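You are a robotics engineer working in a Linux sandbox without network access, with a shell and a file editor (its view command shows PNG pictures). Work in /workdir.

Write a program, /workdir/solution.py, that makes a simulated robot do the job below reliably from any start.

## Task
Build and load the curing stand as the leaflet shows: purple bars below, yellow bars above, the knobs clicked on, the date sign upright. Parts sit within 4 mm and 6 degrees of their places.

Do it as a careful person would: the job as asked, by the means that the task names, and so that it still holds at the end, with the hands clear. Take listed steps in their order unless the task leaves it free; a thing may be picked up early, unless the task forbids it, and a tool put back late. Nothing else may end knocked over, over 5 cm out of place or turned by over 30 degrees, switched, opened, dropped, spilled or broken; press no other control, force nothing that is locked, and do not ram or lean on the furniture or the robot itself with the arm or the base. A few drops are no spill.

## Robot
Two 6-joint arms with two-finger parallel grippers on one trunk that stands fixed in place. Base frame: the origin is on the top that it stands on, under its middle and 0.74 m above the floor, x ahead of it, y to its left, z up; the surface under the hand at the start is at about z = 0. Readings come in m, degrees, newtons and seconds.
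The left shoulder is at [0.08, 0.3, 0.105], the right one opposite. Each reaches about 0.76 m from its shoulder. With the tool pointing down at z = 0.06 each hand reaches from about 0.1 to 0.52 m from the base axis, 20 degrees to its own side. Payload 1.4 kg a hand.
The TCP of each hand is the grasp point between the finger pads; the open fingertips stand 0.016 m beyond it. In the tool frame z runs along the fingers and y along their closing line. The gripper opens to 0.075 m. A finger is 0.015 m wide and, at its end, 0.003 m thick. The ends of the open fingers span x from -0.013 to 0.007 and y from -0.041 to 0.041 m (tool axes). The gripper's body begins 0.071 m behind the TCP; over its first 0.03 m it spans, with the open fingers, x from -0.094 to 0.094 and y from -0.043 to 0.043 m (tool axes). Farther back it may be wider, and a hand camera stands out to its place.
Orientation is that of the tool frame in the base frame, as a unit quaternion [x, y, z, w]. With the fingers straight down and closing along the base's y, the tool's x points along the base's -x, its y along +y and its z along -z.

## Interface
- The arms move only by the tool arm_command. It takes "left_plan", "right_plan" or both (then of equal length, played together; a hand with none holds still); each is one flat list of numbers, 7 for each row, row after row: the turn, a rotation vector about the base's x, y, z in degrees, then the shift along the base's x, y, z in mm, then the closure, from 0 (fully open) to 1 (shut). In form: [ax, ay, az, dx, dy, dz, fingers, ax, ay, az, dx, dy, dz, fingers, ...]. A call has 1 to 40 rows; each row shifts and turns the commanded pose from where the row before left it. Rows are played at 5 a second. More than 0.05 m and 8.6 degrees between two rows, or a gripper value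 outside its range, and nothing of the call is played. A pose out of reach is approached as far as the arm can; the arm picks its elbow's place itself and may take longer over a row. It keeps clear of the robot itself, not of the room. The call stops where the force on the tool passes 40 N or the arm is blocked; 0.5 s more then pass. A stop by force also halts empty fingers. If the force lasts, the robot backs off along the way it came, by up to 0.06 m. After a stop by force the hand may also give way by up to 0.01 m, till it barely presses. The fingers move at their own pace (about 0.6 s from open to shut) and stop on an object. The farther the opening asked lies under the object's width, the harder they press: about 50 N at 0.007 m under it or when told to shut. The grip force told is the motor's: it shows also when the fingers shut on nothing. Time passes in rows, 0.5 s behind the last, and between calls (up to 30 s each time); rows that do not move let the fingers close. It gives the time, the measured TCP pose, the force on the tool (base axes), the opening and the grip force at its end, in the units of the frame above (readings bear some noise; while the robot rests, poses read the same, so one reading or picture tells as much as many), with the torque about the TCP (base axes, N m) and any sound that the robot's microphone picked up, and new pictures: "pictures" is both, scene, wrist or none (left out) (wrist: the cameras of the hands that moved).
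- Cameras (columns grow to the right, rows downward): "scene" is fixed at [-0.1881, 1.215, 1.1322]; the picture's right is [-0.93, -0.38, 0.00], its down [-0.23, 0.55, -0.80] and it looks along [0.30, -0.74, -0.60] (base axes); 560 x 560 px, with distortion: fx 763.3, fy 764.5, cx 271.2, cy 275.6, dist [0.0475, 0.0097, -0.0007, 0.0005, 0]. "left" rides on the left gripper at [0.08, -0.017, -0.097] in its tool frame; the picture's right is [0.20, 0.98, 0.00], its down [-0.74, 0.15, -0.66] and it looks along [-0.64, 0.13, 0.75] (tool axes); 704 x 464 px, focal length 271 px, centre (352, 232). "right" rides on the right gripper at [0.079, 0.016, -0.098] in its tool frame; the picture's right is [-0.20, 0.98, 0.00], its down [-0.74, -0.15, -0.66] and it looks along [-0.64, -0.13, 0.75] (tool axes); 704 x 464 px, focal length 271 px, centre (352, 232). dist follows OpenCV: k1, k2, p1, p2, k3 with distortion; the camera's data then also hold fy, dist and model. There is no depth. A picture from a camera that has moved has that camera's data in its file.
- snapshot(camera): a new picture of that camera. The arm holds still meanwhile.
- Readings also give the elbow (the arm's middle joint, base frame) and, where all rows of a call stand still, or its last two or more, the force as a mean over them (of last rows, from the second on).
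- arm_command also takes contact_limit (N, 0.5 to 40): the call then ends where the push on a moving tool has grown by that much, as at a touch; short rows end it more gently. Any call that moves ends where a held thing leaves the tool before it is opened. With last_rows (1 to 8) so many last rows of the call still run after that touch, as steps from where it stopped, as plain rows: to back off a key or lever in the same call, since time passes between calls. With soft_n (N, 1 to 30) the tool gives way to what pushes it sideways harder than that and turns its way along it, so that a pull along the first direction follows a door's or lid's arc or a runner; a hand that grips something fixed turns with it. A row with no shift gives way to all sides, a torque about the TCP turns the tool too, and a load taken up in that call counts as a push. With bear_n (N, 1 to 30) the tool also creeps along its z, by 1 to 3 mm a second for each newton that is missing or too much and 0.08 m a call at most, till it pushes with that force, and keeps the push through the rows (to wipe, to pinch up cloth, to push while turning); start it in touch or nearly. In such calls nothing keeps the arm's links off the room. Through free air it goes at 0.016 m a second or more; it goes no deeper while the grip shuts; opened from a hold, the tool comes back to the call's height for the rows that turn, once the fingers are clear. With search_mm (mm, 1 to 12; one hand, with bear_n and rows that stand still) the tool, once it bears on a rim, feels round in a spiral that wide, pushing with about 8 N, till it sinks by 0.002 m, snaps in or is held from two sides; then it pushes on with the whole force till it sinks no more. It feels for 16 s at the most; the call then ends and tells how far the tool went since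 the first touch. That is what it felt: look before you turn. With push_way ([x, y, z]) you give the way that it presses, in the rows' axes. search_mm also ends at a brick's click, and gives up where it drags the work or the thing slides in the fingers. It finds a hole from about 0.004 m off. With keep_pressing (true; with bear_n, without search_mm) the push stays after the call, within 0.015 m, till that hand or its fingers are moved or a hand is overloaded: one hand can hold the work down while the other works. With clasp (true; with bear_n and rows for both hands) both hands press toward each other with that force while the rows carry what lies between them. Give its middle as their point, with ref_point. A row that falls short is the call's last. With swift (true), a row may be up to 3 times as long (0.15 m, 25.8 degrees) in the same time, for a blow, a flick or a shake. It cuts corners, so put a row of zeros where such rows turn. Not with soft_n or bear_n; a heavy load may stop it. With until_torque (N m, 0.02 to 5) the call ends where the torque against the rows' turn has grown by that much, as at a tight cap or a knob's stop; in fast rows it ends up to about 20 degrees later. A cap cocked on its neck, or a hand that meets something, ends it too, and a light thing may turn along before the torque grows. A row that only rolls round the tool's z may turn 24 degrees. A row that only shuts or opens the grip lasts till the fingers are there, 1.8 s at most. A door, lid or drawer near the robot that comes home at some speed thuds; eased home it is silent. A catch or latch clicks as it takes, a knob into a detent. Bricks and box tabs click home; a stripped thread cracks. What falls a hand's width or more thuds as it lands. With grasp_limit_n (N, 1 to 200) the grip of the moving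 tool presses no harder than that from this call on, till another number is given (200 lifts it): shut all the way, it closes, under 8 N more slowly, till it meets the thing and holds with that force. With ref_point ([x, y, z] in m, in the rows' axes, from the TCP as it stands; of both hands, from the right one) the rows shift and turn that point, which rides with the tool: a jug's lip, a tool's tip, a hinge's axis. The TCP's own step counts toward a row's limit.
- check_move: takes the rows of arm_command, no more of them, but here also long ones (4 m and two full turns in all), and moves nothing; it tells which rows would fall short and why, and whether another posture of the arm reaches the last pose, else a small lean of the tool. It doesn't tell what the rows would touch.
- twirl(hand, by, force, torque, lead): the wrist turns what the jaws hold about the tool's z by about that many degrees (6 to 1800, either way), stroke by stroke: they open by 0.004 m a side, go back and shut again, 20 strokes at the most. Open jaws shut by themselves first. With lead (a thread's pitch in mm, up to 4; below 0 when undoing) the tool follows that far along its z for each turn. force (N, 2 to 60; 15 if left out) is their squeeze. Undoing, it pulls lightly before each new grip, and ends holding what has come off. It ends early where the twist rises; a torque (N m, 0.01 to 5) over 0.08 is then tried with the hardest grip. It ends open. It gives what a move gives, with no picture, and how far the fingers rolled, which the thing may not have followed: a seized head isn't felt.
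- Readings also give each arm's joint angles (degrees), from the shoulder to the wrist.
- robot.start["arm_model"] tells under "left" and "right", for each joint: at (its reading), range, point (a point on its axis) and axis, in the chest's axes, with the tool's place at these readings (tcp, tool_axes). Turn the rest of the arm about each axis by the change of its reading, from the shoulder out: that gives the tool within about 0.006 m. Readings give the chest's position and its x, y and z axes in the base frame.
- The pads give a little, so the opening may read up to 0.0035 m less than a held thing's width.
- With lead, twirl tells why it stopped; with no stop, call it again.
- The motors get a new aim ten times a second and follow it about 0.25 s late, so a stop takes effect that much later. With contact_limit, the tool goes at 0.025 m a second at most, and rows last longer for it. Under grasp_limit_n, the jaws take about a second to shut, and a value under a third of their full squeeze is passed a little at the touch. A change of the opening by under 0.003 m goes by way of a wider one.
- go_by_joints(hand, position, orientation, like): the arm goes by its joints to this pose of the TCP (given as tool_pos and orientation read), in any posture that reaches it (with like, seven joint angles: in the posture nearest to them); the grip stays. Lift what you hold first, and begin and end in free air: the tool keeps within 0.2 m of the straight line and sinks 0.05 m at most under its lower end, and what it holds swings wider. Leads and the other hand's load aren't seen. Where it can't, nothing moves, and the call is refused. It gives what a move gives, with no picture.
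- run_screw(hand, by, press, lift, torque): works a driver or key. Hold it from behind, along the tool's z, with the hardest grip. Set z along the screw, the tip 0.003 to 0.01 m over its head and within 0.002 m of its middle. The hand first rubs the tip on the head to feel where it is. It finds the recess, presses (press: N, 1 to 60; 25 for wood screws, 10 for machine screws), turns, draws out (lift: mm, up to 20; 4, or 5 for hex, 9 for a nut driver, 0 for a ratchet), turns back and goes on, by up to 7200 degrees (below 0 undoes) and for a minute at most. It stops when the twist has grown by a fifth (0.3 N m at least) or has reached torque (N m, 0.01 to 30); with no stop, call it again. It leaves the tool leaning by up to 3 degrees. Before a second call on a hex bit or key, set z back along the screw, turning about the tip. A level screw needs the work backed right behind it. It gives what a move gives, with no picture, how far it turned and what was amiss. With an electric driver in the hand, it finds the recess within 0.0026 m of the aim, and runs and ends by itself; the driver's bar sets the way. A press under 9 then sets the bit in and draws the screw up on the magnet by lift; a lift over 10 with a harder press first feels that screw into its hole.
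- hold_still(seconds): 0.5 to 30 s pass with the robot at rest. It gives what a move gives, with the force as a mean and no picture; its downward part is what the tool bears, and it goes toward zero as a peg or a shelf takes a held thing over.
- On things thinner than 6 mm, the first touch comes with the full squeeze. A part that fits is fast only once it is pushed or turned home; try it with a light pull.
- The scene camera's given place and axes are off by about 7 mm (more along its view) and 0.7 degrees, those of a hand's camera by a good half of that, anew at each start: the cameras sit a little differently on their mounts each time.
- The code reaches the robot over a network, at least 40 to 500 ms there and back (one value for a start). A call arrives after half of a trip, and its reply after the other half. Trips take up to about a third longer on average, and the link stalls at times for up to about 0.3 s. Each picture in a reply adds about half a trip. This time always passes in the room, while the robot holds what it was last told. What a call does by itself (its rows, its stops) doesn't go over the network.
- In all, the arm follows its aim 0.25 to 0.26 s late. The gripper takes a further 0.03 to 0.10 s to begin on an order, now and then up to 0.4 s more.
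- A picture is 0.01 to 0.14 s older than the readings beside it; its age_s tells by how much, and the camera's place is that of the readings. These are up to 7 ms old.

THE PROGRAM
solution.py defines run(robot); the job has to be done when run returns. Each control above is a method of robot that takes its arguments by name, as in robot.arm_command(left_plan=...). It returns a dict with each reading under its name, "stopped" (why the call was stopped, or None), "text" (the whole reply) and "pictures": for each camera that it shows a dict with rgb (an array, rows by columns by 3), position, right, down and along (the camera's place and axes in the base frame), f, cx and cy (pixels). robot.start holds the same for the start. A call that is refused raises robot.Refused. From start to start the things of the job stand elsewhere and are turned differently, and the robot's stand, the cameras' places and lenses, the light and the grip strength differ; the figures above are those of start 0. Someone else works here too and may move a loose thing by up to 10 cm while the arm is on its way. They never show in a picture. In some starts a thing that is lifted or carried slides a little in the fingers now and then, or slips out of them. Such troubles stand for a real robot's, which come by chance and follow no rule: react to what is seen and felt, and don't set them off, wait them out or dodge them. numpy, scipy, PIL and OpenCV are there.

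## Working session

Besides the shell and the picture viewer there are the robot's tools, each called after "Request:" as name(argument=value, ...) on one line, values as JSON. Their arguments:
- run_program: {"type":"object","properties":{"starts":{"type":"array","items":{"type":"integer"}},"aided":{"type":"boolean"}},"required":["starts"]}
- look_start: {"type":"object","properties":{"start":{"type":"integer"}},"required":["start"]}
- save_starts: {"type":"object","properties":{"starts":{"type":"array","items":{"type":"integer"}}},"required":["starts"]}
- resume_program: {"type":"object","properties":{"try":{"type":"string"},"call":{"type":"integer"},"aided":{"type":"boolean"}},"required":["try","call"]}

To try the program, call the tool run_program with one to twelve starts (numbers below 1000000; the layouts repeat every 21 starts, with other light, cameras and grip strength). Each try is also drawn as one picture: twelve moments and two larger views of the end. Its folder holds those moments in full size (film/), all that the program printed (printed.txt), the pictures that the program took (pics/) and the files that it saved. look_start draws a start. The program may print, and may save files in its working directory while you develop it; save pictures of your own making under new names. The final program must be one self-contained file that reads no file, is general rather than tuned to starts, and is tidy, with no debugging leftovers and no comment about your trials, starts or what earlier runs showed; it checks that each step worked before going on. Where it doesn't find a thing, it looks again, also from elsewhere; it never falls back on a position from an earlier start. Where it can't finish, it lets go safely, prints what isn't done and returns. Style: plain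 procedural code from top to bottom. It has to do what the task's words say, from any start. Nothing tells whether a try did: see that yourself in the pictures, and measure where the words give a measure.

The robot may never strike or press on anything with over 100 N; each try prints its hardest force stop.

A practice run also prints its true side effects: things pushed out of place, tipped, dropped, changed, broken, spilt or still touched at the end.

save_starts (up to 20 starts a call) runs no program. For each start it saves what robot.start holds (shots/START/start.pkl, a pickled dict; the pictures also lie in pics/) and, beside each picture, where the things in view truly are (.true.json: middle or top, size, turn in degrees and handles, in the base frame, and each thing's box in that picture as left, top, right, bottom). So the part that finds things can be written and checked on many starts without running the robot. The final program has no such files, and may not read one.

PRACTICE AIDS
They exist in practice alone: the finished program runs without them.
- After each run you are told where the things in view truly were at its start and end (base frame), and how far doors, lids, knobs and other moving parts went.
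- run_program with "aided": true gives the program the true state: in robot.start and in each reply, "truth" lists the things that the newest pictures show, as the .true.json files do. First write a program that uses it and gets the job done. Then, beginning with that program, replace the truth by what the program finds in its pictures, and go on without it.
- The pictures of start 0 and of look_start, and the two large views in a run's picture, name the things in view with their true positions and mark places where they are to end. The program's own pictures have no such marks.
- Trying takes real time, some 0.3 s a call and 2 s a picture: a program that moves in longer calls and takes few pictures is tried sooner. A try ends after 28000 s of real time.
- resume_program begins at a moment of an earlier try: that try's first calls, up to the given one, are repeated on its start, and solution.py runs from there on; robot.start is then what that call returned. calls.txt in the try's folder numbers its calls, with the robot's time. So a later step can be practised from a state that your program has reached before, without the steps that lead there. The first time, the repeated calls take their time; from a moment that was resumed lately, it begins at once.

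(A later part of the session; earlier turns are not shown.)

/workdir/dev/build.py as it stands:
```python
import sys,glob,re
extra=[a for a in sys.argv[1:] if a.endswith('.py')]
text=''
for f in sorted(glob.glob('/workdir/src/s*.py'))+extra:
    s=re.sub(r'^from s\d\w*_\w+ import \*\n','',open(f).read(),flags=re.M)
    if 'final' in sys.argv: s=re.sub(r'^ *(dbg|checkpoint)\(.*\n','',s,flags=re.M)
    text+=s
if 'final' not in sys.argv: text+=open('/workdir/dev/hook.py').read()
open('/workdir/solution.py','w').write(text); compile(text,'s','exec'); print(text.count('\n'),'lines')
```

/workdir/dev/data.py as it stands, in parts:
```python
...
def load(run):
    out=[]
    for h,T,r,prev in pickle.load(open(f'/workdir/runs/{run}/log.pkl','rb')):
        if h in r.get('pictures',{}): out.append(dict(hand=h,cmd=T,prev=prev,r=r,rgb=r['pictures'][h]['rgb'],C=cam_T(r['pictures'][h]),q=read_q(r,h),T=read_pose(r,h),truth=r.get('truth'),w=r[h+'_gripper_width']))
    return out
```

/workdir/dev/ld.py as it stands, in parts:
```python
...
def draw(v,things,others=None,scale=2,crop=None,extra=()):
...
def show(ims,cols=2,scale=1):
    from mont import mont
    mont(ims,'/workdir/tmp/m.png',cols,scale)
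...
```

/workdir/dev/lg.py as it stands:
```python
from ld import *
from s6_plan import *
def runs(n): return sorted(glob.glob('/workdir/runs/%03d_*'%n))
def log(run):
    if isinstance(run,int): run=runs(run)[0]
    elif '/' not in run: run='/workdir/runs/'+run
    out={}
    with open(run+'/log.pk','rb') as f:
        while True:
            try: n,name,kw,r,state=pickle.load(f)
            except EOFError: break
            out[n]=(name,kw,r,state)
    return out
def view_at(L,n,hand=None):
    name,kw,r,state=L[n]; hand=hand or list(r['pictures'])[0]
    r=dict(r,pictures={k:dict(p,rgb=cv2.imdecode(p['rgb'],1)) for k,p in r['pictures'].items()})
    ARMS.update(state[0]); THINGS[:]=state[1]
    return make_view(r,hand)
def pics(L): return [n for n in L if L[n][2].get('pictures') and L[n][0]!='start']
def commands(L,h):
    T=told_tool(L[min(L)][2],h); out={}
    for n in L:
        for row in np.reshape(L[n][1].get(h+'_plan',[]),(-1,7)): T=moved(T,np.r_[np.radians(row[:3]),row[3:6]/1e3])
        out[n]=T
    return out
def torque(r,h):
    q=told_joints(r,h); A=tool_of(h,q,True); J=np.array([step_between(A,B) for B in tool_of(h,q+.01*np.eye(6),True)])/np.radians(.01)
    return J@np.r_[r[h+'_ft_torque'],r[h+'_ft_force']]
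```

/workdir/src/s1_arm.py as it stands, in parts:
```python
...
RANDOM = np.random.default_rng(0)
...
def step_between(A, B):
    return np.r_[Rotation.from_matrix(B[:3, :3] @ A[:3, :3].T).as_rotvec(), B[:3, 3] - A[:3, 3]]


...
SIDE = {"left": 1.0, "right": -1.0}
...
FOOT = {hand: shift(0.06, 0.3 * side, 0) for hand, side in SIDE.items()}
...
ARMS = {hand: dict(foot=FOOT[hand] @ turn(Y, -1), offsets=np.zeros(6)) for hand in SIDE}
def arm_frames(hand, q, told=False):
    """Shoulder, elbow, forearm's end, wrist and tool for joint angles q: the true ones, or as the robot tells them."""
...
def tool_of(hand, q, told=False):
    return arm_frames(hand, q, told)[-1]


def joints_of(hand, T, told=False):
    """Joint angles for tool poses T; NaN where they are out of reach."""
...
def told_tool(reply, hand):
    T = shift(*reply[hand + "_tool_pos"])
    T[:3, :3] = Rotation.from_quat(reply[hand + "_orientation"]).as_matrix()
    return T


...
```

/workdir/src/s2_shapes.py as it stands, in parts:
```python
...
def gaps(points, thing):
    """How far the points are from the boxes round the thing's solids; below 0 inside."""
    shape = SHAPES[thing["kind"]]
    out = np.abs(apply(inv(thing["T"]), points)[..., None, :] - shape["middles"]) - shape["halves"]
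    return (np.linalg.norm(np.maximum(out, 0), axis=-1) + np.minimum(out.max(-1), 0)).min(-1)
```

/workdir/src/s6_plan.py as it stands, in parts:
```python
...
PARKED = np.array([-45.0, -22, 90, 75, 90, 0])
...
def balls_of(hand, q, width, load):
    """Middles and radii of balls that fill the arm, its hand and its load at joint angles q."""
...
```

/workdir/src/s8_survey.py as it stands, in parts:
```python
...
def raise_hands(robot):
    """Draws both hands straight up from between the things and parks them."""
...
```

```bash
cd /workdir/runs; for s in 53 55 44; do echo "== $s"; grep -v '^ *$' 013_start$s/printed.txt | grep -v 'settle\|others\|miss \|stand base' | cut -c1-175 | sed 's/doubt \[[^]]*\]//' ; done
```

```text
== 53
[46] survey purple 0.86 purple 0.85 purple 0.80 purple 0.77 base 0.88 deck 0.91 full rack 0.88 yellow 0.94 yellow 0.87 yellow 0.93 yellow 0.91 knob 0.87 knob 0.86 knob 0.87 kn
[46] sign left grip 6 place None 33.0 [0.28 0.71]
[48]   target open 64 0.92 56 [-2.42 -0.63 -0.05] [-0.02  0.04  1.56] 
[51]   shut 0.003 [ 0.02 -0.66  1.06]
[52]   ease 0.0 0.0 [ 1.02 -1.21 -0.41] [-0.3   0.26  0.2 ] F [-0.9 -1.7 -1.7] 
[56]   load 0.96 54 [-0.89  0.21 -0.04] [-0.27 -0.09 -0.08]  TRUE sign [174. 164.  54.] yaw -168.0 tilt 1
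[60]   load 0.95 55 [-0.98  0.15  0.16] [-0.17 -0.8  -0.08]  TRUE sign [172. 167.  28.] yaw -168.0 tilt 1
[61]   ease 0.0 0.0 [ 1.01 -1.38  1.27] [-0.36 -0.27 -0.03] F [-0.2 -0.6 -0.2] 
[62]   ease 3 0.0 [-0.12  0.04  0.2 ] [ 0.19 -0.33  0.07] F [-0.8  0.6  1.5] 
[65] sign left grip 2 place 0 17.1 [0.18 0.17]
[67]   target open 64 0.84 86 [-1.88  0.46 -0.17] [ 0.03  0.09 -0.33] 
[70]   shut 0.003 [ 0.73 -0.59  0.28]
[71]   ease 0.0 0.0 [-1.1   0.51  0.24] [ 0.4   0.24 -0.32] F [-0.7 -0.2  0.5] 
[74]   load 0.59 41 [-0.56  0.26  0.12] [-0.37  0.5   0.02]  TRUE sign [149. 341.  65.] yaw -97.0 tilt 11
[78]   load 0.67 41 [-0.09  0.15 -0.14] [-0.23  1.03 -0.03]  TRUE sign [148. 337.  48.] yaw -96.0 tilt 11
[79]   ease 0.0 2.0 [ 0.51 -0.06  0.04] [ 0.31 -0.09  0.01] F [-0.4  0.5  0.4] 
[80]   ease 3 1.0 [ 0.21  1.16 -1.45] [ 0.26  0.16 -0.04] F [ 0.2 -1.   0.9] 
[83]   ease 0.0 0.0 [-0.84 -1.29 -0.35] [-0.14  0.38  0.08] F [-0.5  0.  -0.3] 
[85]   upright 0.91 33 [-0.64 -0.28 -0.25] [-0.91 -1.58  0.39] TRUE sign [153. 338.  31.] yaw -96.0 tilt 0
[87]   check 0.45 24 [-0.87 -0.71  0.42] [-0.79 -3.44  0.37]  TRUE sign [153. 338.  31.] yaw -96.0 tilt 0
[87] sign left grip 3 place 0 15.9 [0.16 0.34]
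[89]   target open 44 0.68 53 [ 0.41  0.53 -0.22] [-0.02  0.03  0.15] 
[95]   shut 0.0026 [ 1.67 -0.83 11.16]
[96]   ease 0.0 0.0 [1.26 3.21 7.92] [ 0.1   0.14 -0.05] F [-0.3 -0.9 -0.2] 
[99]   load 0.07 49 [0.61 0.04 0.26] [-0.09 -0.92 -0.02]  TRUE sign [155. 341.  90.] yaw -97.0 tilt 9
[105]   load 0.18 50 [-0.56 -1.93 -2.2 ] [ 1.35  8.6  -0.4 ]  TRUE sign [150. 342.  56.] yaw -97.0 tilt 9
[111]   ease 0.0 2.0 [0.12 1.69 9.14] [0.55 0.04 0.28] F [-0.3 -0.3 -0.1] 
[114]   load 0.15 48 [-0.68  0.45  0.08] [-0.46 -0.84 -0.02]  TRUE sign [152. 343.  71.] yaw -97.0 tilt 10
[120]   load 0.18 46 [-0.86  0.71  0.09] [-0.78  0.15 -0.18]  TRUE sign [149. 343.  57.] yaw -96.0 tilt 10
[126]   ease 0.0 2.0 [0.56 0.45 8.6 ] [ 0.09 -0.1   0.26] F [ 0.  -0.7 -0.6] 
[129]   load 0.32 47 [-0.95  0.3  -0.52] [ 0.1  -0.27  0.06]  TRUE sign [153. 342.  71.] yaw -97.0 tilt 11
[135]   load 0.17 47 [-0.92  0.45  0.02] [-0.55 -0.1  -0.01]  TRUE sign [150. 341.  57.] yaw -97.0 tilt 11
[141]   ease 0.0 3.0 [ 0.06 -0.22  9.54] [ 0.53 -0.24 -0.12] F [ 0.6 -0.4 -1.1] 
[144]   load 0.30 47 [-0.85  0.38  0.11] [-0.47  0.03  0.03]  TRUE sign [149. 342.  72.] yaw -96.0 tilt 11
[150]   load 0.34 47 [-1.04  0.36  0.17] [-0.38 -0.01 -0.12]  TRUE sign [148. 341.  56.] yaw -96.0 tilt 11
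[156]   ease 0.0 4.0 [-3.55 -3.28 11.41] [ 0.32  0.17 -0.19] F [-1.1  0.7 -0.4] 
[159]   load 0.36 47 [-1.    0.38 -0.03] [-0.41 -0.02 -0.04]  TRUE sign [146. 334.  72.] yaw -97.0 tilt 10
[165]   load 0.36 49 [-0.85 -0.23  0.24] [0.06 0.18 0.34]  TRUE sign [145. 334.  56.] yaw -97.0 tilt 11
[171]   ease 0.0 3.0 [-0.71 -0.33  8.26] [-0.99  0.02  0.25] F [-1.8  0.2 -0.5] 
[174]   load 0.33 47 [-0.91  0.34  0.11] [-0.44  0.01  0.05]  TRUE sign [149. 338.  70.] yaw -96.0 tilt 11
[180]   load 0.31 47 [-0.94  0.28  0.12] [-0.29  0.09 -0.1 ]  TRUE sign [148. 339.  57.] yaw -96.0 tilt 11
[186]   ease 0.0 5.0 [-0.92  1.41 10.03] [ 0.36  0.01 -0.18] F [-0.8  0.7 -1. ] 
Trouble: the sign part does not go in
[192]   load 0.16 48 [-1.    0.01  0.34] [-0.05 -0.13  0.34]  TRUE sign [161. 335.  64.] yaw -97.0 tilt 2
[198]   load 0.20 48 [-0.98  0.23  0.23] [-0.22 -0.09  0.15]  TRUE sign [155. 338.  48.] yaw -96.0 tilt 0
[199]   ease 0.0 2.0 [1.72 1.66 6.37] [ 0.24 -0.88  0.24] F [-0.7  1.5  6.5] 
[202]   load 0.11 47 [-1.03  0.59  0.35] [-0.57  0.   -0.09]  TRUE sign [156. 336.  59.] yaw -96.0 tilt 0
[205]   load 0.15 47 [-0.52  0.46  0.36] [-0.49  0.56  0.01]  TRUE sign [154. 337.  48.] yaw -96.0 tilt 0
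[206]   ease 0.0 2.0 [1.41 1.26 6.38] [-0.15 -0.62  0.13] F [0.1 1.2 7.7] 
[209]   load 0.13 47 [0.16 0.84 0.62] [-0.93  1.35 -0.17]  TRUE sign [155. 335.  60.] yaw -96.0 tilt 1
[212]   load 0.16 47 [-0.35  0.73  0.45] [-0.79  0.77 -0.12]  TRUE sign [154. 337.  47.] yaw -97.0 tilt 1
[213]   ease 0.0 3.0 [2.08 0.52 6.46] [ 0.16 -0.83 -0.02] F [0.8 2.6 6.1] 
[216]   load 0.09 47 [-0.14  0.58  0.67] [-0.62  1.1  -0.1 ]  TRUE sign [154. 336.  59.] yaw -97.0 tilt 1
  [220] stopped: stopped in row 16 (left hand): the held thing left the tool; the commanded pose is now the measured one
Traceback (most recent call last):
  File "solution.py", line 1428, in go_on
    carry_out(robot, move)
    ~~~~~~~~~^^^^^^^^^^^^^
  File "solution.py", line 1368, in carry_out
    seat_load(robot, hand, seat, kind["entry"] - kind["releases"][move["grip"], Z, 3], kind["anchor"])
    ~~~~~~~~~^^^^^^^^^^^^^^^^^^^^^^^^^^^^^^^^^^^^^^^^^^^^^^^^^^^^^^^^^^^^^^^^^^^^^^^^^^^^^^^^^^^^^^^^^
  File "solution.py", line 1305, in seat_load
    raise RuntimeError(f"the {thing['kind']} part does not go in")
RuntimeError: the sign part does not go in
During handling of the above exception, another exception occurred:
Traceback (most recent call last):
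  File "solution.py", line 1475, in run
    else: _run(robot)
          ~~~~^^^^^^^
  File "solution.py", line 1419, in run
    go_on(robot)
    ~~~~~^^^^^^^
  File "solution.py", line 1431, in go_on
    print("Trouble:", trouble); clear_hands(robot); look_again(robot)
                                ~~~~~~~~~~~^^^^^^^
  File "solution.py", line 1382, in clear_hands
    seat_load(robot, hand, arm["load"]["home"], PARTS[arm["load"]["kind"]]["entry"] * (arm["load"]["kind"] in ("post", "sign")))
    ~~~~~~~~~^^^^^^^^^^^^^^^^^^^^^^^^^^^^^^^^^^^^^^^^^^^^^^^^^^^^^^^^^^^^^^^^^^^^^^^^^^^^^^^^^^^^^^^^^^^^^^^^^^^^^^^^^^^^^^^^^^^
  File "solution.py", line 1294, in seat_load
    send(robot, hand, wanted + arm["droop"] + WOBBLE)
    ~~~~^^^^^^^^^^^^^^^^^^^^^^^^^^^^^^^^^^^^^^^^^^^^^
  File "solution.py", line 987, in send
    raise RuntimeError(f"the {hand} arm was stopped: {reply['stopped']}")
RuntimeError: the left arm was stopped: stopped in row 16 (left hand): the held thing left the tool; the commanded pose is now the measured one
                                                                                                                                                                               
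== 55
[46] survey purple 0.93 purple 0.91 purple 0.89 purple 0.87 base 0.90 deck 0.91 full rack 0.84 yellow 0.98 yellow 0.95 yellow 0.96 yellow 0.95 knob 0.97 knob 0.95 knob 0.96 kn
[46] sign left grip 7 place 0 13.2 [0.4  0.18]
[49]   target open 64 0.89 52 [-0.29 -1.63 -0.1 ] [0.   0.01 0.22] 
[53]   shut 0.0031 [-0.11 -0.88 -0.33]
[54]   ease 0.0 0.0 [-0.18  0.55 -2.11] [ 0.05  0.22 -0.21] F [-0.7  0.3  0. ] 
[57]   load 0.79 57 [-1.34  0.2   0.37] [-0.22 -0.67 -0.13]  TRUE sign [380. -30.  68.] yaw -90.0 tilt 10
[60]   load 0.72 57 [-1.78  0.42  0.75] [-0.41 -0.43  0.17]  TRUE sign [376. -32.  48.] yaw -91.0 tilt 11
[65]   ease 0.0 2.0 [ 0.26 -0.48  0.35] [-0.09 -0.16  0.04] F [ 1.6 -0.9  0.2] 
[66]   ease 3 1.0 [ 0.4  -0.24 -3.23] [0.07 0.19 0.1 ] F [-1.1 -0.5  1.6] 
[69]   ease 0.0 0.0 [-1.06  0.71  2.34] [0.39 0.12 0.09] F [-0.8  0.8 -0.9] 
[71]   upright 0.72 50 [ 0.05 -0.26  0.01] [-5.64  0.18 -0.17] TRUE sign [371. -32.  31.] yaw -90.0 tilt 7
[75]   ease 0.0 0.0 [-1.55  0.23  0.12] [0.47 0.2  0.06] F [-0.5  1.2 -1.1] 
[77]   upright 0.74 45 [ 0.75 -1.51 -1.07] [-6.62 -0.37 -0.05] TRUE sign [371. -32.  31.] yaw -90.0 tilt 7
[81]   ease 0.0 0.0 [ 0.55 -0.63  0.34] [-0.04 -0.01 -0.08] F [0.8 0.3 0.9] 
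[83]   upright 0.65 47 [ 0.   -0.3  -0.01] [-4.53  0.29 -0.33] TRUE sign [371. -32.  31.] yaw -91.0 tilt 5
[85]   check 0.69 55 [ 0.19  0.23 -0.7 ] [ 0.61 -4.8  -0.37]  TRUE sign [371. -32.  31.] yaw -91.0 tilt 5
[85] sign left grip 7 place 0 16.3 [ 0.38 -0.03]
[87]   target open 64 0.42 51 [-4.79  3.55 -0.21] [-0.01 -0.02 -0.35] 
Trouble: the sign part is not where it was
[132]   stand 0.88 0.88 [0.26 0.2  0.  ]
[132] sign right grip 6 place 0 16.6 [ 0.37 -0.03]
[135]   target open 64 0.55 51 [-0.77 -2.46 -0.05] [-0.01 -0.02 -0.13] 
[139]   shut 0.0027 [ 2.11 -0.23  0.7 ]
[140]   ease 0.0 0.0 [-1.42 -2.06 -2.54] [-0.4   0.55 -0.39] F [-0.6 -1.  -1. ] 
[143]   load 0.71 56 [-2.16 -0.09 -0.41] [0.24 1.55 0.38]  TRUE sign [375. -29.  68.] yaw -90.0 tilt 11
[147]   load 0.67 56 [-2.84 -0.34 -0.43] [0.57 1.   0.11]  TRUE sign [376. -32.  46.] yaw -91.0 tilt 11
[149]   ease 0.0 2.0 [-0.01  1.38  7.58] [ 0.63 -0.44 -0.44] F [-0.6  0.1  1.8] 
[152]   load 0.65 56 [-2.68 -0.39 -0.22] [0.58 1.35 0.08]  TRUE sign [373. -31.  64.] yaw -91.0 tilt 12
[156]   load 0.70 57 [-2.14 -0.12 -0.32] [0.25 1.54 0.2 ]  TRUE sign [374. -31.  46.] yaw -91.0 tilt 12
[157]   ease 0.0 2.0 [0.35 1.83 6.59] [ 0.75 -0.4  -0.24] F [-1.7  0.7  2.4] 
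[160]   load 0.62 56 [-2.49 -0.41 -0.3 ] [ 0.61  1.32 -0.02]  TRUE sign [373. -31.  62.] yaw -91.0 tilt 12
[163]   load 0.65 56 [-2.81 -0.38 -0.29] [0.6  1.1  0.06]  TRUE sign [374. -30.  46.] yaw -90.0 tilt 12
[164]   ease 0.0 3.0 [-0.77  0.17  6.79] [ 0.81 -0.08 -0.02] F [ 0.7 -0.9  3.8] 
[167]   load 0.69 56 [-2.83 -0.34 -0.21] [0.51 1.08 0.05]  TRUE sign [375. -32.  63.] yaw -91.0 tilt 12
[170]   load 0.63 56 [-2.77 -0.29 -0.34] [0.5  0.96 0.16]  TRUE sign [374. -30.  46.] yaw -90.0 tilt 11
[173]   ease 0.0 4.0 [-0.29 -0.32  0.33] [ 0.11 -0.15  0.25] F [ 1.1 -0.2 -0.9] 
[174]   ease 3 1.0 [-0.49 -0.49 -1.36] [-0.37 -0.17  0.37] F [-1.7 -0.5  1. ] 
[177]   ease 0.0 0.0 [ 2.14 -0.15  0.56] [ 0.24 -0.51  0.01] F [0.5 1.3 0.4] 
[179]   upright 0.64 58 [-0.02 -0.12  0.09] [ 0.76 -0.05  0.76] TRUE sign [372. -32.  31.] yaw -90.0 tilt 0
[181]   check 0.82 51 [ 0.3   0.43 -0.38] [-0.54 -0.23 -0.  ]  TRUE sign [372. -32.  31.] yaw -90.0 tilt 0
[181] sign right grip 7 place 0 16.6 [ 0.37 -0.03]
[183]   target open 64 0.84 51 [ 0.14  1.35 -0.06] [-0.01 -0.02  0.14] 
[189]   shut 0.0031 [ 0.32 -0.98 -0.47]
[190]   ease 0.0 0.0 [-0.   -0.07 -0.81] [-0.16  0.2   0.2 ] F [1.  0.9 0.5] 
[193]   load 0.71 57 [-0.99 -0.69  0.69] [ 0.2  -0.34 -0.26]  TRUE sign [372. -33.  67.] yaw -90.0 tilt 11
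[199]   load 0.83 57 [-1.02 -0.6   0.8 ] [ 0.08 -0.23  0.02]  TRUE sign [377. -34.  47.] yaw -90.0 tilt 11
[202]   ease 0.0 2.0 [ 0.27  0.55 -0.74] [-0.03  0.02 -0.16] F [ 0.5  0.8 -0.4] 
[203]   ease 3 1.0 [-0.62  0.37 -2.11] [-0.32 -0.02  0.02] F [3.  1.1 2.9] 
[206]   ease 0.0 0.0 [-0.5   0.36  1.34] [-0.27 -0.44 -0.18] F [ 0.3  0.  -0.8] 
[208]   upright 0.74 47 [ 0.01 -0.24  0.02] [-4.6  -0.66  0.2 ] TRUE sign [370. -33.  31.] yaw -90.0 tilt 5
[212]   ease 0.0 0.0 [-0.08  0.15  1.23] [-0.21 -0.17 -0.28] F [ 0.3 -0.1 -0.8] 
[214]   upright 0.67 47 [0.02 0.01 0.2 ] [-3.49  0.79  0.19] TRUE sign [370. -33.  31.] yaw -90.0 tilt 5
[216]   check 0.74 51 [-1.39 -0.6  -0.34] [-0.13 -1.79  1.69]  TRUE sign [370. -33.  31.] yaw -90.0 tilt 5
[216] sign left grip 9 place 0 16.2 [ 0.38 -0.03]
[221]   target open 64 0.56 51 [-5.86  0.82 -0.18] [-0.01 -0.01  0.02] 
[225]   shut 0.0031 [ 2.46 -0.14  0.67]
[226]   ease 0.0 0.0 [-1.14  0.94 -2.63] [0.37 0.39 0.09] F [ 0.8 -1.6  0.3] 
[229]   load 0.64 59 [-2.29 -0.01  0.41] [-0.55  0.63  0.26]  TRUE sign [373. -34.  68.] yaw -90.0 tilt 10
[235]   load 0.64 59 [-2.14 -0.22  0.14] [-0.52  0.56 -0.04]  TRUE sign [374. -31.  46.] yaw -90.0 tilt 11
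[240]   ease 0.0 2.0 [0.56 0.79 0.28] [-0.01 -0.01  0.28] F [-1.8  0.2  0. ] 
[241]   ease 3 1.0 [-0.2   1.37 -1.5 ] [0.43 0.27 0.29] F [-1.  -0.1  1. ] 
[244]   ease 0.0 0.0 [2.37 0.   1.28] [-0.36 -0.44  0.13] F [ 0.1 -0.1 -0.3] 
[246]   upright 0.68 45 [ 0.06 -0.12 -0.27] [-1.14 -0.19 -0.06] TRUE sign [369. -33.  31.] yaw -90.0 tilt 1
[248]   check 0.76 51 [ 0.12 -0.27 -0.54] [0.73 3.63 0.3 ]  TRUE sign [371. -33.  31.] yaw -90.0 tilt 4
                                                                                                                                                                               
== 44
[46] survey purple 0.91 purple 0.87 purple 0.94 purple 0.85 base 0.89 deck 0.88 full rack 0.77 yellow 0.86 yellow 0.87 yellow 0.88 yellow 0.84 knob 0.97 knob 0.97 knob 0.95 kn
[46] sign left grip 4 place 0 13.9 [0.33 0.47]
[48]   target open 64 0.91 51 [ 0.62 -0.51 -0.06] [0.02 0.   0.64] 
[52]   shut 0.003 [-0.51  0.16 -0.85]
[53]   ease 0.0 0.0 [ 0.39 -0.56 -0.53] [-0.13 -0.17  0.04] F [-0.1  0.8  0.2] 
[56]   load 0.94 50 [-0.6  0.2  0.1] [-0.22 -0.72  0.08]  TRUE sign [237. 173.  66.] yaw -87.0 tilt 11
[62]   load 0.90 51 [-0.28  0.09  0.31] [-0.13 -0.31  0.1 ]  TRUE sign [237. 174.  48.] yaw -87.0 tilt 11
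[63]   ease 0.0 2.0 [ 0.65 -0.45 -0.51] [-0.01 -0.08 -0.11] F [ 0.7 -0.3 -0.9] 
[64]   ease 3 1.0 [ 0.39 -1.05 -2.18] [-0.17  0.22 -0.2 ] F [ 1.1  0.  -0.2] 
[67]   ease 0.0 0.0 [-0.12 -1.11 -0.46] [ 0.09 -0.07 -0.14] F [ 1.1 -0.8 -0.4] 
[69]   upright 0.91 33 [ 0.27 -0.08 -0.12] [-0.01  0.36  0.42] TRUE sign [242. 172.  31.] yaw -87.0 tilt 0
[71]   check 0.90 47 [ 0.39 -0.53 -0.6 ] [0.51 0.23 0.56]  TRUE sign [242. 172.  31.] yaw -87.0 tilt 0
[71] sign left grip 7 place 0 17.1 [0.25 0.17]
[73]   target open 64 0.94 51 [ 0.61 -0.77 -0.02] [ 0.01 -0.    0.19] 
[77]   shut 0.003 [-0.49 -0.22 -0.87]
[78]   ease 0.0 0.0 [-0.74  0.7  -1.1 ] [-0.06  0.34 -0.04] F [ 0.1 -1.   0.3] 
[81]   load 0.91 56 [-1.25  0.25  0.54] [-0.14 -0.1   0.01]  TRUE sign [238. 173.  66.] yaw -87.0 tilt 11
[87]   load 0.83 57 [-1.06  0.08  0.36] [ 0.02 -0.28 -0.19]  TRUE sign [236. 173.  47.] yaw -87.0 tilt 11
[89]   ease 0.0 2.0 [ 0.4   0.34 -0.43] [-0.09 -0.17  0.04] F [ 0.3  0.3 -0.4] 
[90]   ease 3 1.0 [ 0.36  0.61 -2.52] [ 0.25  0.13 -0.09] F [ 2.4 -0.8  2.1] 
[93]   ease 0.0 0.0 [ 0.33 -0.12 -0.13] [-0.06 -0.14 -0.11] F [-0.3 -0.1  0.2] 
[95]   upright 0.90 40 [ 0.08 -0.21 -0.49] [-0.09 -0.16  0.01] TRUE sign [241. 174.  31.] yaw -87.0 tilt 0
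[97]   check 0.84 51 [ 0.07 -0.32 -0.64] [-0.05  0.04  0.  ]  TRUE sign [241. 174.  31.] yaw -87.0 tilt 0
[97] sign left grip 5 place 0 17.5 [0.24 0.17]
[99]   target open 64 0.92 51 [ 0.06  0.26 -0.06] [-0.   -0.01  0.25] 
[103]   shut 0.003 [-0.38  0.08 -0.79]
[104]   ease 0.0 0.0 [-0.   -0.02 -1.41] [0.06 0.07 0.12] F [0.5 0.5 0. ] 
[107]   load 0.96 53 [-0.92  0.25  0.13] [-0.19 -0.25  0.  ]  TRUE sign [236. 172.  64.] yaw -87.0 tilt 11
[113]   load 0.87 56 [ 1.77 -0.93  0.03] [1.03 1.73 0.04]  TRUE sign [236. 174.  47.] yaw -87.0 tilt 11
[115]   ease 0.0 2.0 [ 0.3  -0.74  6.98] [-0.14 -0.88  0.18] F [-2.8  0.   6.2] 
[118]   load 0.96 53 [-1.02  0.2   0.28] [-0.15 -0.76  0.  ]  TRUE sign [236. 172.  61.] yaw -87.0 tilt 12
[121]   load 0.88 53 [-0.94  0.13  0.37] [-0.02 -0.63 -0.04]  TRUE sign [237. 174.  47.] yaw -87.0 tilt 11
[122]   ease 0.0 2.0 [ 0.29 -0.62  0.77] [-0.16 -0.09 -0.13] F [ 1.1 -0.8  0. ] 
[123]   ease 3 1.0 [ 0.25 -0.55 -1.75] [ 0.24  0.32 -0.2 ] F [ 1.9 -0.8  0.7] 
[126]   ease 0.0 0.0 [ 0.78 -0.57  0.87] [-0.14 -0.09  0.  ] F [-0.4  0.  -0.3] 
[128]   upright 0.92 36 [-0.42  0.76 -0.25] [-0.11 -0.31  0.1 ] TRUE sign [242. 174.  31.] yaw -87.0 tilt 0
[130]   check 0.83 52 [ 0.78  0.39 -0.77] [-0.08 -0.01  0.27]  TRUE sign [242. 174.  31.] yaw -87.0 tilt 0
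[130] sign left grip 4 place 0 17.1 [0.24 0.17]
[132]   target open 64 0.90 55 [ 0.67  1.38 -0.13] [0.01 0.01 0.51] 
[136]   shut 0.003 [-0.2  -0.07 -0.72]
[137]   ease 0.0 0.0 [-0.81 -0.29 -1.57] [0.01 0.29 0.03] F [-0.1 -0.8  0. ] 
[140]   load 0.94 49 [-1.14  0.2  -0.1 ] [-0.26 -0.74 -0.04]  TRUE sign [236. 172.  64.] yaw -87.0 tilt 10
[145]   load 0.92 51 [-0.83  0.05  0.22] [-0.1  -0.27  0.01]  TRUE sign [237. 174.  47.] yaw -87.0 tilt 11
[146]   ease 0.0 2.0 [ 0.57 -1.08  0.45] [-0.22 -0.41  0.19] F [-0.7  0.7  0.2] 
[147]   ease 3 1.0 [ 0.76 -0.76 -2.13] [-0.3   0.14  0.02] F [ 1.4 -0.6  0.6] 
[150]   ease 0.0 0.0 [0.58 0.22 0.43] [-0.13 -0.41  0.16] F [0.  2.2 0. ] 
[152]   upright 0.68 32 [ 0.35 -0.19 -0.25] [0.82 0.11 0.68] TRUE sign [241. 173.  31.] yaw -87.0 tilt 0
[154]   check 0.92 52 [-0.3  -0.89 -0.55] [0.41 0.02 0.49]  TRUE sign [241. 173.  31.] yaw -87.0 tilt 0
[154] sign left grip 5 place 0 17.5 [0.24 0.17]
[156]   target open 64 0.92 52 [-0.44 -0.79 -0.09] [ 0.   -0.03  0.29] 
[160]   shut 0.003 [ 0.47 -0.1   0.39]
[161]   ease 0.0 0.0 [-1.77  1.58 -0.05] [0.02 0.21 0.22] F [ 0.2 -0.8 -0.2] 
[164]   load 0.96 54 [-1.07  0.2   0.17] [-0.14 -0.33  0.01]  TRUE sign [236. 172.  64.] yaw -87.0 tilt 10
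[170]   load 0.84 55 [-0.03 -0.29  0.42] [0.4  0.76 0.03]  TRUE sign [236. 174.  48.] yaw -87.0 tilt 11
[171]   ease 0.0 2.0 [-0.02  0.75  0.96] [ 0.02 -0.03  0.05] F [-0.8 -0.2 -0.1] 
[172]   ease 3 1.0 [-0.26  0.15 -0.74] [-0.04  0.5  -0.26] F [ 1.5 -1.   0. ] 
[175]   ease 0.0 0.0 [ 0.91 -0.58  1.11] [-0.16 -0.31 -0.09] F [ 0.4 -0.6  0.7] 
[177]   upright 0.85 37 [ 0.15 -0.38 -0.38] [ 0.44 -0.07  0.15] TRUE sign [240. 174.  31.] yaw -87.0 tilt 0
[179]   check 0.87 51 [-0.06 -0.28 -0.81] [-0.08 -0.17  0.18]  TRUE sign [240. 174.  31.] yaw -87.0 tilt 0
                                                                                                                                                                               
```

```bash
cd /workdir/dev; cat > v8.py <<'E'
from lg import *
from s9_work import *
L=log('013_start53'); C=commands(L,'left')
for n in list(range(76,81))+list(range(89,100))+[105,110,111]:
    r=L[n][2]; print(n,len(L[n][1].get('left_plan',[]))//7,np.array(r['left_tool_pos'])*1e3,'cmd',step_between(told_tool(r,'left'),C[n])[3:]*1e3,r['left_gripper_width'],r['left_ft_force'],np.array(r['left_joint angles']), joints_of('left',C[n],True).round(1))
print(L[94][2]['text'][:900])
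ims=[draw(view_at(L,n),[],scale=2,crop=(230,70,480,330)) for n in (89,99,105)]
L=log('013_start55')
ims+=[draw(view_at(L,n),[],scale=2,crop=(230,70,480,330)) for n in (71,77,208,246,248)]
show(ims,4)
for n in range(241,249): print(n,L[n][2]['t'],np.array(L[n][2]['left_tool_pos'])*1e3,L[n][2]['left_gripper_width'],[(t['centre'],t['tilt']) for t in L[n][2].get('truth') or [] if 'sign' in t['name']])
E
python v8.py
```

```text
76 17 [150.4 332.   76.8] cmd [-0.94  0.33 -0.88] 0.003 [0.4, 0.2, -0.4] [-60.9 -18.1   0.  138.8  76.4  72.1  17.3] [-61.4 -18.4 139.1  76.3  72.2  17. ]
77 17 [149.1 331.9  76.4] cmd [-0.26  0.64 -1.05] 0.003 [-1.0, 0.4, 0.5] [-61.3 -18.4   0.  139.   76.5  72.3  17.1] [-61.7 -18.5 139.2  76.2  72.3  16.9]
78 1 [149.1 331.9  76.4] cmd [-0.26  0.64 -1.05] 0.003 [0.3, 0.8, -0.2] [-61.3 -18.4   0.  139.   76.5  72.3  17.1] [-61.7 -18.5 139.2  76.2  72.3  16.9]
79 34 [149.5 332.3  62.8] cmd [-1.11  0.23 -0.54] 0.003 [-0.4, 0.5, 0.4] [-61.  -18.    0.  141.6  72.7  72.5  17.4] [-61.5 -17.9 141.7  72.6  72.6  17.1]
80 10 [149.2 333.5  61.9] cmd [-1.49  3.94 -3.97] 0.003 [0.2, -1.0, 0.9] [-61.1 -17.6   0.  141.5  72.4  72.7  17.3] [-61.5 -17.8 141.9  71.1  73.6  16.9]
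89 1 [156.8 330.6  91.1] cmd [-1.82  0.47 -2.7 ] 0.0442 [0.5, 0.6, -0.1] [-44.8 -22.6   0.  133.8  79.5  83.   36.8] [-45.1 -22.9 134.5  79.1  83.3  36.7]
90 5 [157.3 330.7  69.6] cmd [-2.25  0.84 -7.44] 0.0442 [-0.7, -0.4, 0.7] [-44.7 -21.9   0.  138.2  74.1  83.   37. ] [-45.3 -21.5 139.7  72.4  83.4  36.7]
91 17 [157.3 330.7  69.6] cmd [ -2.31   0.82 -11.45] 0.0442 [0.5, -0.9, 0.4] [-44.7 -21.9   0.  138.2  74.1  83.   37. ] [-45.3 -21.2 140.5  71.4  83.4  36.7]
92 17 [157.3 330.7  69.6] cmd [ -4.28   0.86 -16.23] 0.0442 [0.2, 0.1, 0.3] [-44.7 -21.9   0.  138.2  74.1  83.   37. ] [-45.8 -20.8 141.5  70.4  83.6  36.4]
93 17 [157.2 330.7  69.6] cmd [ -6.23   0.77 -20.96] 0.0442 [0.3, 0.3, 0.3] [-44.7 -21.9   0.  138.2  74.1  83.   37. ] [-46.2 -20.4 142.4  69.4  83.7  36.2]
94 17 [157.2 330.6  69.5] cmd [ -8.35   0.61 -25.55] 0.0442 [-0.7, -0.8, 0.9] [-44.7 -21.9   0.  138.2  74.1  83.   37. ] [-46.7 -19.9 143.4  68.5  83.9  35.9]
95 3 [156.8 330.8  69.3] cmd [ -7.95   0.41 -25.35] 0.0026 [-0.1, 0.3, 1.1] [-44.8 -21.9   0.  138.3  74.   83.1  37.1] [-46.7 -19.9 143.4  68.5  83.9  35.9]
96 14 [156.7 334.8  86.1] cmd [ -7.62  -1.53 -23.32] 0.0026 [-0.3, -0.9, -0.2] [-45.5 -21.9   0.  134.4  78.2  83.6  36.4] [-47.1 -20.7 139.5  73.5  84.1  35.7]
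97 3 [155.  333.3  94. ] cmd [ -5.32   0.53 -21.36] 0.0026 [0.4, -0.1, -1.0] [-45.6 -21.9   0.  132.8  80.5  83.6  36.5] [-47.1 -21.1 137.4  76.   84.1  35.8]
98 7 [154.3 332.9 127.3] cmd [ -7.94  -1.99 -24.08] 0.0026 [0.5, -1.1, 0.3] [-55.9 -29.8   0.  129.2  85.7  75.4  24.4] [-58.6 -29.9 135.2  81.9  75.6  22.2]
99 1 [154.3 333.  127.3] cmd [ -7.94  -2.09 -24.08] 0.0026 [0.7, -0.9, 1.1] [-55.9 -29.8   0.  129.2  85.6  75.4  24.4] [-58.6 -29.9 135.2  81.9  75.6  22.2]
105 1 [148.8 333.5  94. ] cmd [ -7.28  -0.08 -23.25] 0.0026 [-1.0, -0.3, 0.0] [-58.2 -29.6   0.  136.9  79.   75.7  22.6] [-60.3 -28.9 142.   74.6  76.4  20.7]
110 40 [144.5 331.6  81.3] cmd [ -8.24  -1.77 -24.39] 0.0026 [0.2, 0.2, 0.9] [-58.8 -29.3   0.  139.8  76.9  76.   21.5] [-60.6 -28.3 145.1  72.1  77.1  20. ]
111 7 [146.8 332.9  81.6] cmd [ -6.19  -0.1  -23.81] 0.0026 [-0.3, -0.3, -0.1] [-58.5 -29.5   0.  139.7  76.4  75.8  22.4] [-60.6 -28.  144.7  71.5  76.4  20.5]
t: 346.9
left_tool_pos: [0.1572, 0.3306, 0.0695]
left_orientation: [-0.654, 0.748, -0.066, -0.087]
left_ft_force: [-0.7, -0.8, 0.9]
left_ft_torque: [-0.04, -0.01, 0.01]
left_gripper_width: 0.0442
left_grip_force: 0.0
left_joint angles: [-44.7, -21.9, 0.0, 138.2, 74.1, 83.0, 37.0]
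left_elbow: [0.004, 0.245, 0.35]
left hand out of reach, approached as far as the arm can: row 1 (row 1: the arm would meet the robot's body; short by 0.011 m and 2.0 degrees)
right_tool_pos: [0.2275, -0.4666, 0.279]
right_orientation: [0.364, 0.876, -0.123, 0.291]
right_ft_force: [0.3, 0.2, 0.4]
right_ft_torque: [-0.02, 0.04, -0.02]
right_gripper_width: 0.0746
right_grip_force: 0.1
right_joint angles: [-44.5, -21.7, 0.0, 89.8, 75.1, 90.5, 0.4]
right_elbow: [0.0051, -0.2459, 0.3498]
left joints allow a turn about the tool's z of: [40.0, 0.0]
chest position: [0.0001, 0.0, 0.105]
chest axes: [[1.0, 0.0, 0.0], [0.0
241 798.4 [380.8 -24.5  53.6] 0.0031 [([0.373, -0.032, 0.033], 11)]
242 799.4 [381.  -24.5  54.1] 0.0031 [([0.373, -0.032, 0.033], 11)]
243 800.8 [380.9 -24.6  54. ] 0.0082 [([0.372, -0.033, 0.03], 8)]
244 804.7 [377.  -25.8  57. ] 0.0082 [([0.37, -0.033, 0.031], 0)]
245 806.1 [374.6 -24.2  67.6] 0.0082 [([0.369, -0.033, 0.031], 1)]
246 807.0 [374.6 -24.2  67.6] 0.0082 [([0.369, -0.033, 0.031], 1)]
247 808.8 [372.1 -22.6  90.2] 0.0082 [([0.371, -0.033, 0.031], 4)]
248 809.6 [372.5 -22.3  90.4] 0.0082 [([0.371, -0.033, 0.031], 4)]
```

View /workdir/tmp/m.png

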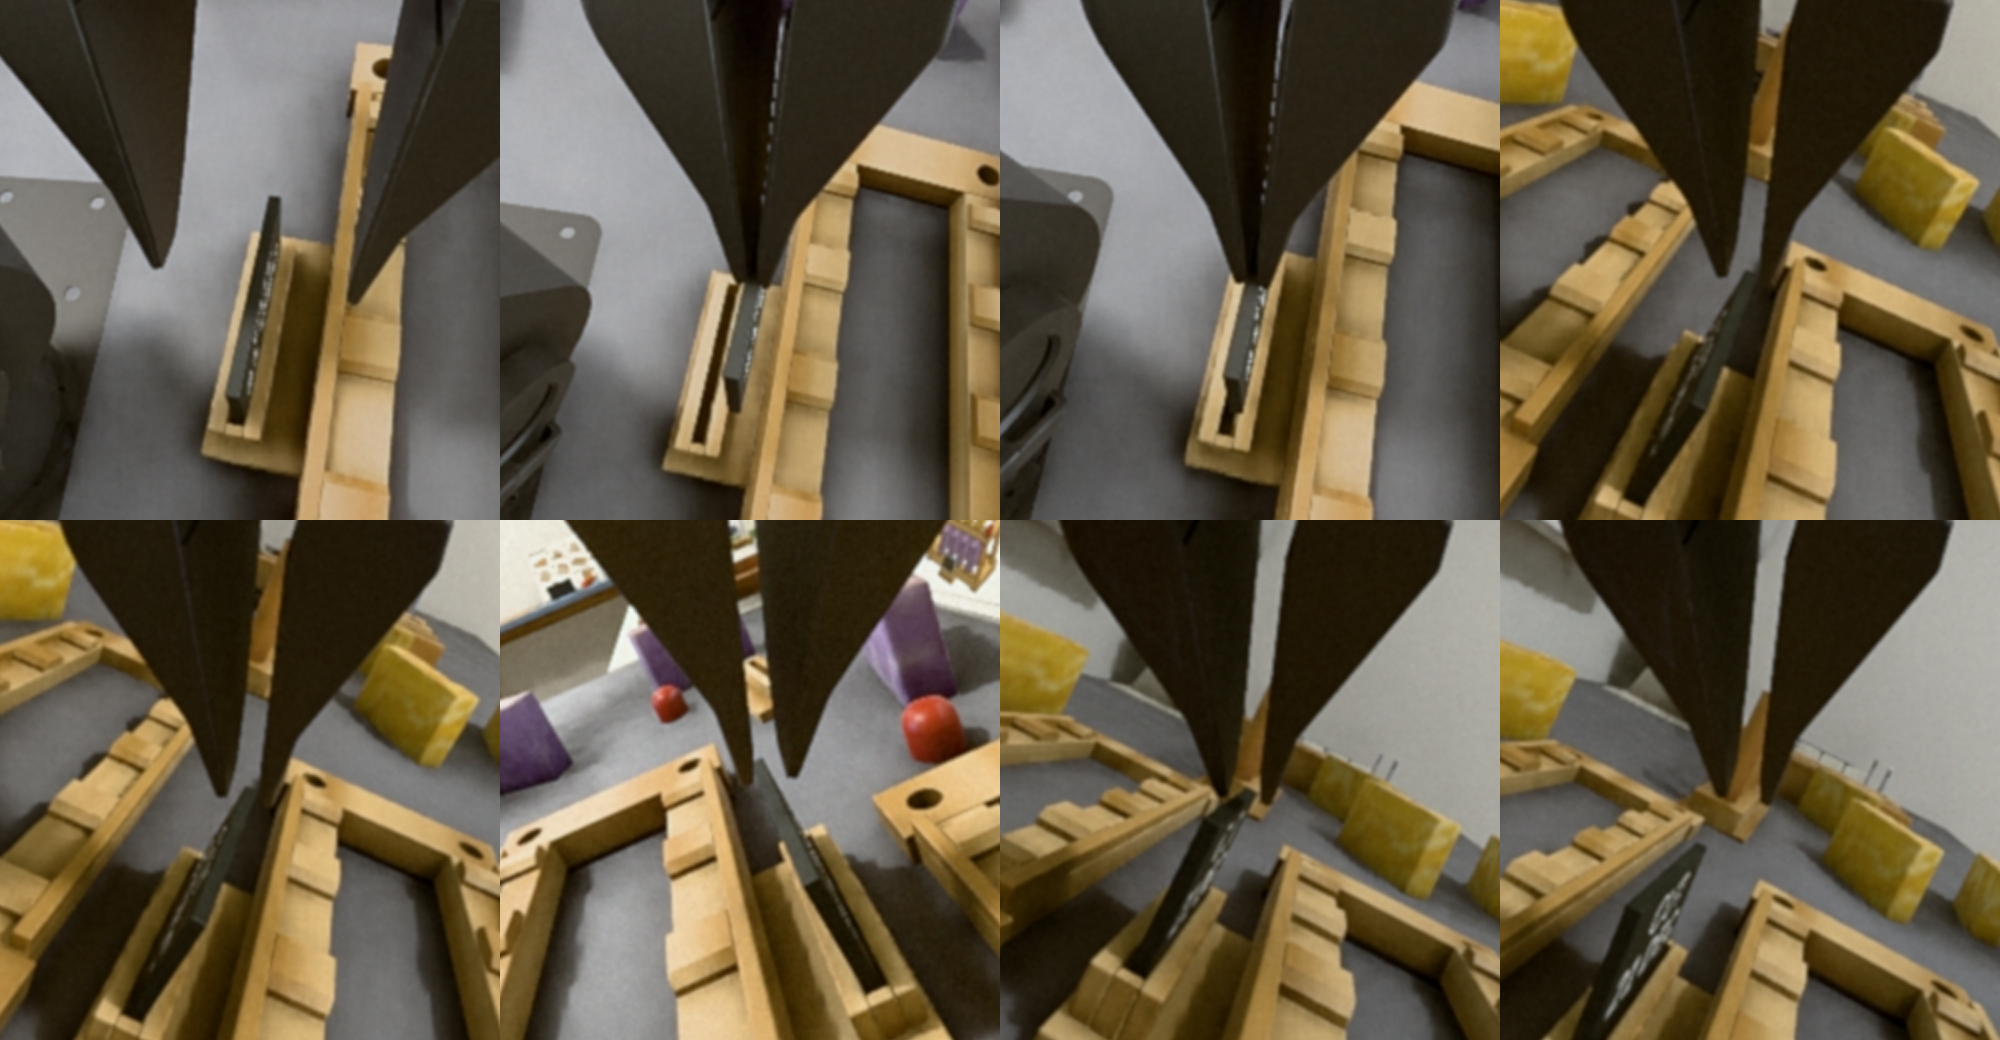

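```bash
cd /workdir/dev; cat > m_self.py <<'E'

def run(robot):
    raise_hands(robot)
    out = []
    for hand in SIDE:
        while sum(o[0] == hand for o in out) < 260:
            q = RANDOM.uniform([-100, -60, 80, -20, 35, -115], [110, 30, 172, 87, 145, 115]); T = tool_of(hand, q, True)
            if not (0.015 < T[2, 3] < 0.22 and T[2, 2] < -0.45 and T[0, 3] > -0.03): continue
            p, r = balls_of(hand, q, 0.05, None); p, r = p[:-8], r[:-8]; sh, el = [F[:3, 3] for F in arm_frames(hand, q)[:2]]
            t = np.clip((p - sh) @ (el - sh) / 0.264**2, 0, 1); d = (np.linalg.norm(p - sh - t[:, None] * (el - sh), axis=1) - r).min() - 0.03
            g = min(d, *[(gaps(p, th) - r).min() for th in (dict(kind='pedestal', T=FOOT[hand]), dict(kind='trunk', T=np.eye(4)))])
            if not -0.025 < g < 0.05: continue
            rows, A = [], ARMS[hand]['command']
            for B in tool_of(hand, np.linspace(np.r_[q[0], PARKED[1:5], q[5]], q, 4), True):
                s = step_between(A, B); rows += [*np.degrees(s[:3]), *(1000 * s[3:]), 0.33]; A = B
            try: reply = robot.check_move(**{hand + '_plan': [float(x) for x in rows]})
            except robot.Refused as e: print('refused', e); continue
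            out.append((hand, q, reply['text']))
    import pickle; pickle.dump(out, open('self.pk', 'wb'))
E
python build.py m_self.py
```

```text
1484 lines
```

Request:
run_program(starts=[44], aided=true)

```text
start 44: the program ran to its end; ended at 81 s after 524 calls; force stops 0; side effects: none; picture: runs/014_start44/film.png
truly, at the start (base frame, m): curing stand base middle [0.301, 0.176, 0.013], turned -87.0 degrees; slatted deck middle [0.455, 0.18, 0.009], turned -90.0 degrees; corner post middle [0.409, -0.049, 0.069], turned -95.0 degrees; corner post middle [0.404, -0.099, 0.069], turned -95.0 degrees; corner post middle [0.4, -0.149, 0.069], turned -95.0 degrees; corner post middle [0.395, -0.199, 0.069], turned -95.0 degrees; new lavender soap bar middle [0.271, 0.372, 0.03], turned -9.0 degrees; new lavender soap bar middle [0.418, 0.393, 0.03], turned -127.0 degrees; new lavender soap bar middle [0.229, 0.437, 0.03], turned 13.0 degrees; new lavender soap bar middle [0.176, 0.538, 0.03], turned -109.0 degrees; new calendula soap bar middle [0.111, 0.038, 0.03], turned -5.0 degrees; new calendula soap bar middle [0.507, -0.025, 0.03], turned -83.0 degrees; new calendula soap bar middle [0.141, -0.131, 0.03], turned -24.0 degrees; new calendula soap bar middle [0.258, -0.159, 0.03], turned 117.0 degrees; date sign middle [0.328, 0.469, 0.031], turned -73.0 degrees; post knob middle [0.446, 0.558, 0.011], turned 133.0 degrees
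truly, at the end (base frame, m): curing stand base middle [0.301, 0.176, 0.013], turned -87.0 degrees; slatted deck middle [0.455, 0.18, 0.009], turned -90.0 degrees; corner post middle [0.409, -0.049, 0.069], turned -95.0 degrees; corner post middle [0.404, -0.099, 0.069], turned -95.0 degrees; corner post middle [0.4, -0.149, 0.069], turned -95.0 degrees; corner post middle [0.395, -0.199, 0.069], turned -95.0 degrees; new lavender soap bar middle [0.271, 0.372, 0.03], turned -9.0 degrees; new lavender soap bar middle [0.418, 0.393, 0.03], turned -127.0 degrees; new lavender soap bar middle [0.229, 0.437, 0.03], turned 13.0 degrees; new lavender soap bar middle [0.176, 0.538, 0.03], turned -109.0 degrees; new calendula soap bar middle [0.111, 0.038, 0.03], turned -5.0 degrees; new calendula soap bar middle [0.507, -0.025, 0.03], turned -83.0 degrees; new calendula soap bar middle [0.141, -0.131, 0.03], turned -24.0 degrees; date sign middle [0.328, 0.469, 0.031], turned -73.0 degrees; post knob middle [0.446, 0.558, 0.011], turned 133.0 degrees; post knob middle [0.456, 0.471, 0.011], turned 86.0 degrees
                                                                                                                                                                                                                                                                                                                                                                                                                                                                                                                                                                                                                                                                                                                                                                                                                                                                                                                                                                                                                                                                                                                                                                                                                                                                                                                          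                                                                                                                                                                                                                                                                                                                                                                                                                                                                                                                                                                                                                                                                                                                                                                                                                                                                                                                                                                                                                                                                                                                                                                      real 220 s, cpu 3 s
```

```bash
cd /workdir/dev; cat > v9.py <<'E'
from lg import *
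import re,collections
O=pickle.load(open('../runs/014_start44/self.pk','rb'))
print(len(O)); c=collections.Counter(re.sub(r'[-\d.]+','#',t)[:230] for h,q,t in O)
for k,n in c.most_common(8): print(n,k)
E
python v9.py
```

```text
520
177 every row is in reach
46 left hand would fall short: row # (row #: the arm would meet the robot's body; short by # m and # degrees; no clear posture reaches the last pose from here; it does with the tool turned by [#, #, #] degrees about the base axes)
46 left hand would fall short: row #, #, #, # (row #: joint # at its end (# is at the shoulder); short by # m and # degrees; another posture of the arm reaches the last pose)
40 right hand would fall short: row # (row #: the arm would meet the robot's body; short by # m and # degrees; no clear posture reaches the last pose from here; it does with the tool turned by [#, #, #] degrees about the base axes)
39 right hand would fall short: row #, #, #, # (row #: joint # at its end (# is at the shoulder); short by # m and # degrees; another posture of the arm reaches the last pose)
30 left hand would fall short: row # (row #: the arm would meet the robot's body; short by # m and # degrees; no clear posture reaches the last pose from here)
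26 right hand would fall short: row # (row #: the arm would meet the robot's body; short by # m and # degrees; no clear posture reaches the last pose from here)
22 right hand would fall short: row #, #, #, # (row #: joint # at its end (# is at the shoulder); short by # m and # degrees; no clear posture reaches the last pose from here; it does with the tool turned by [#, #, #] degrees about t
```

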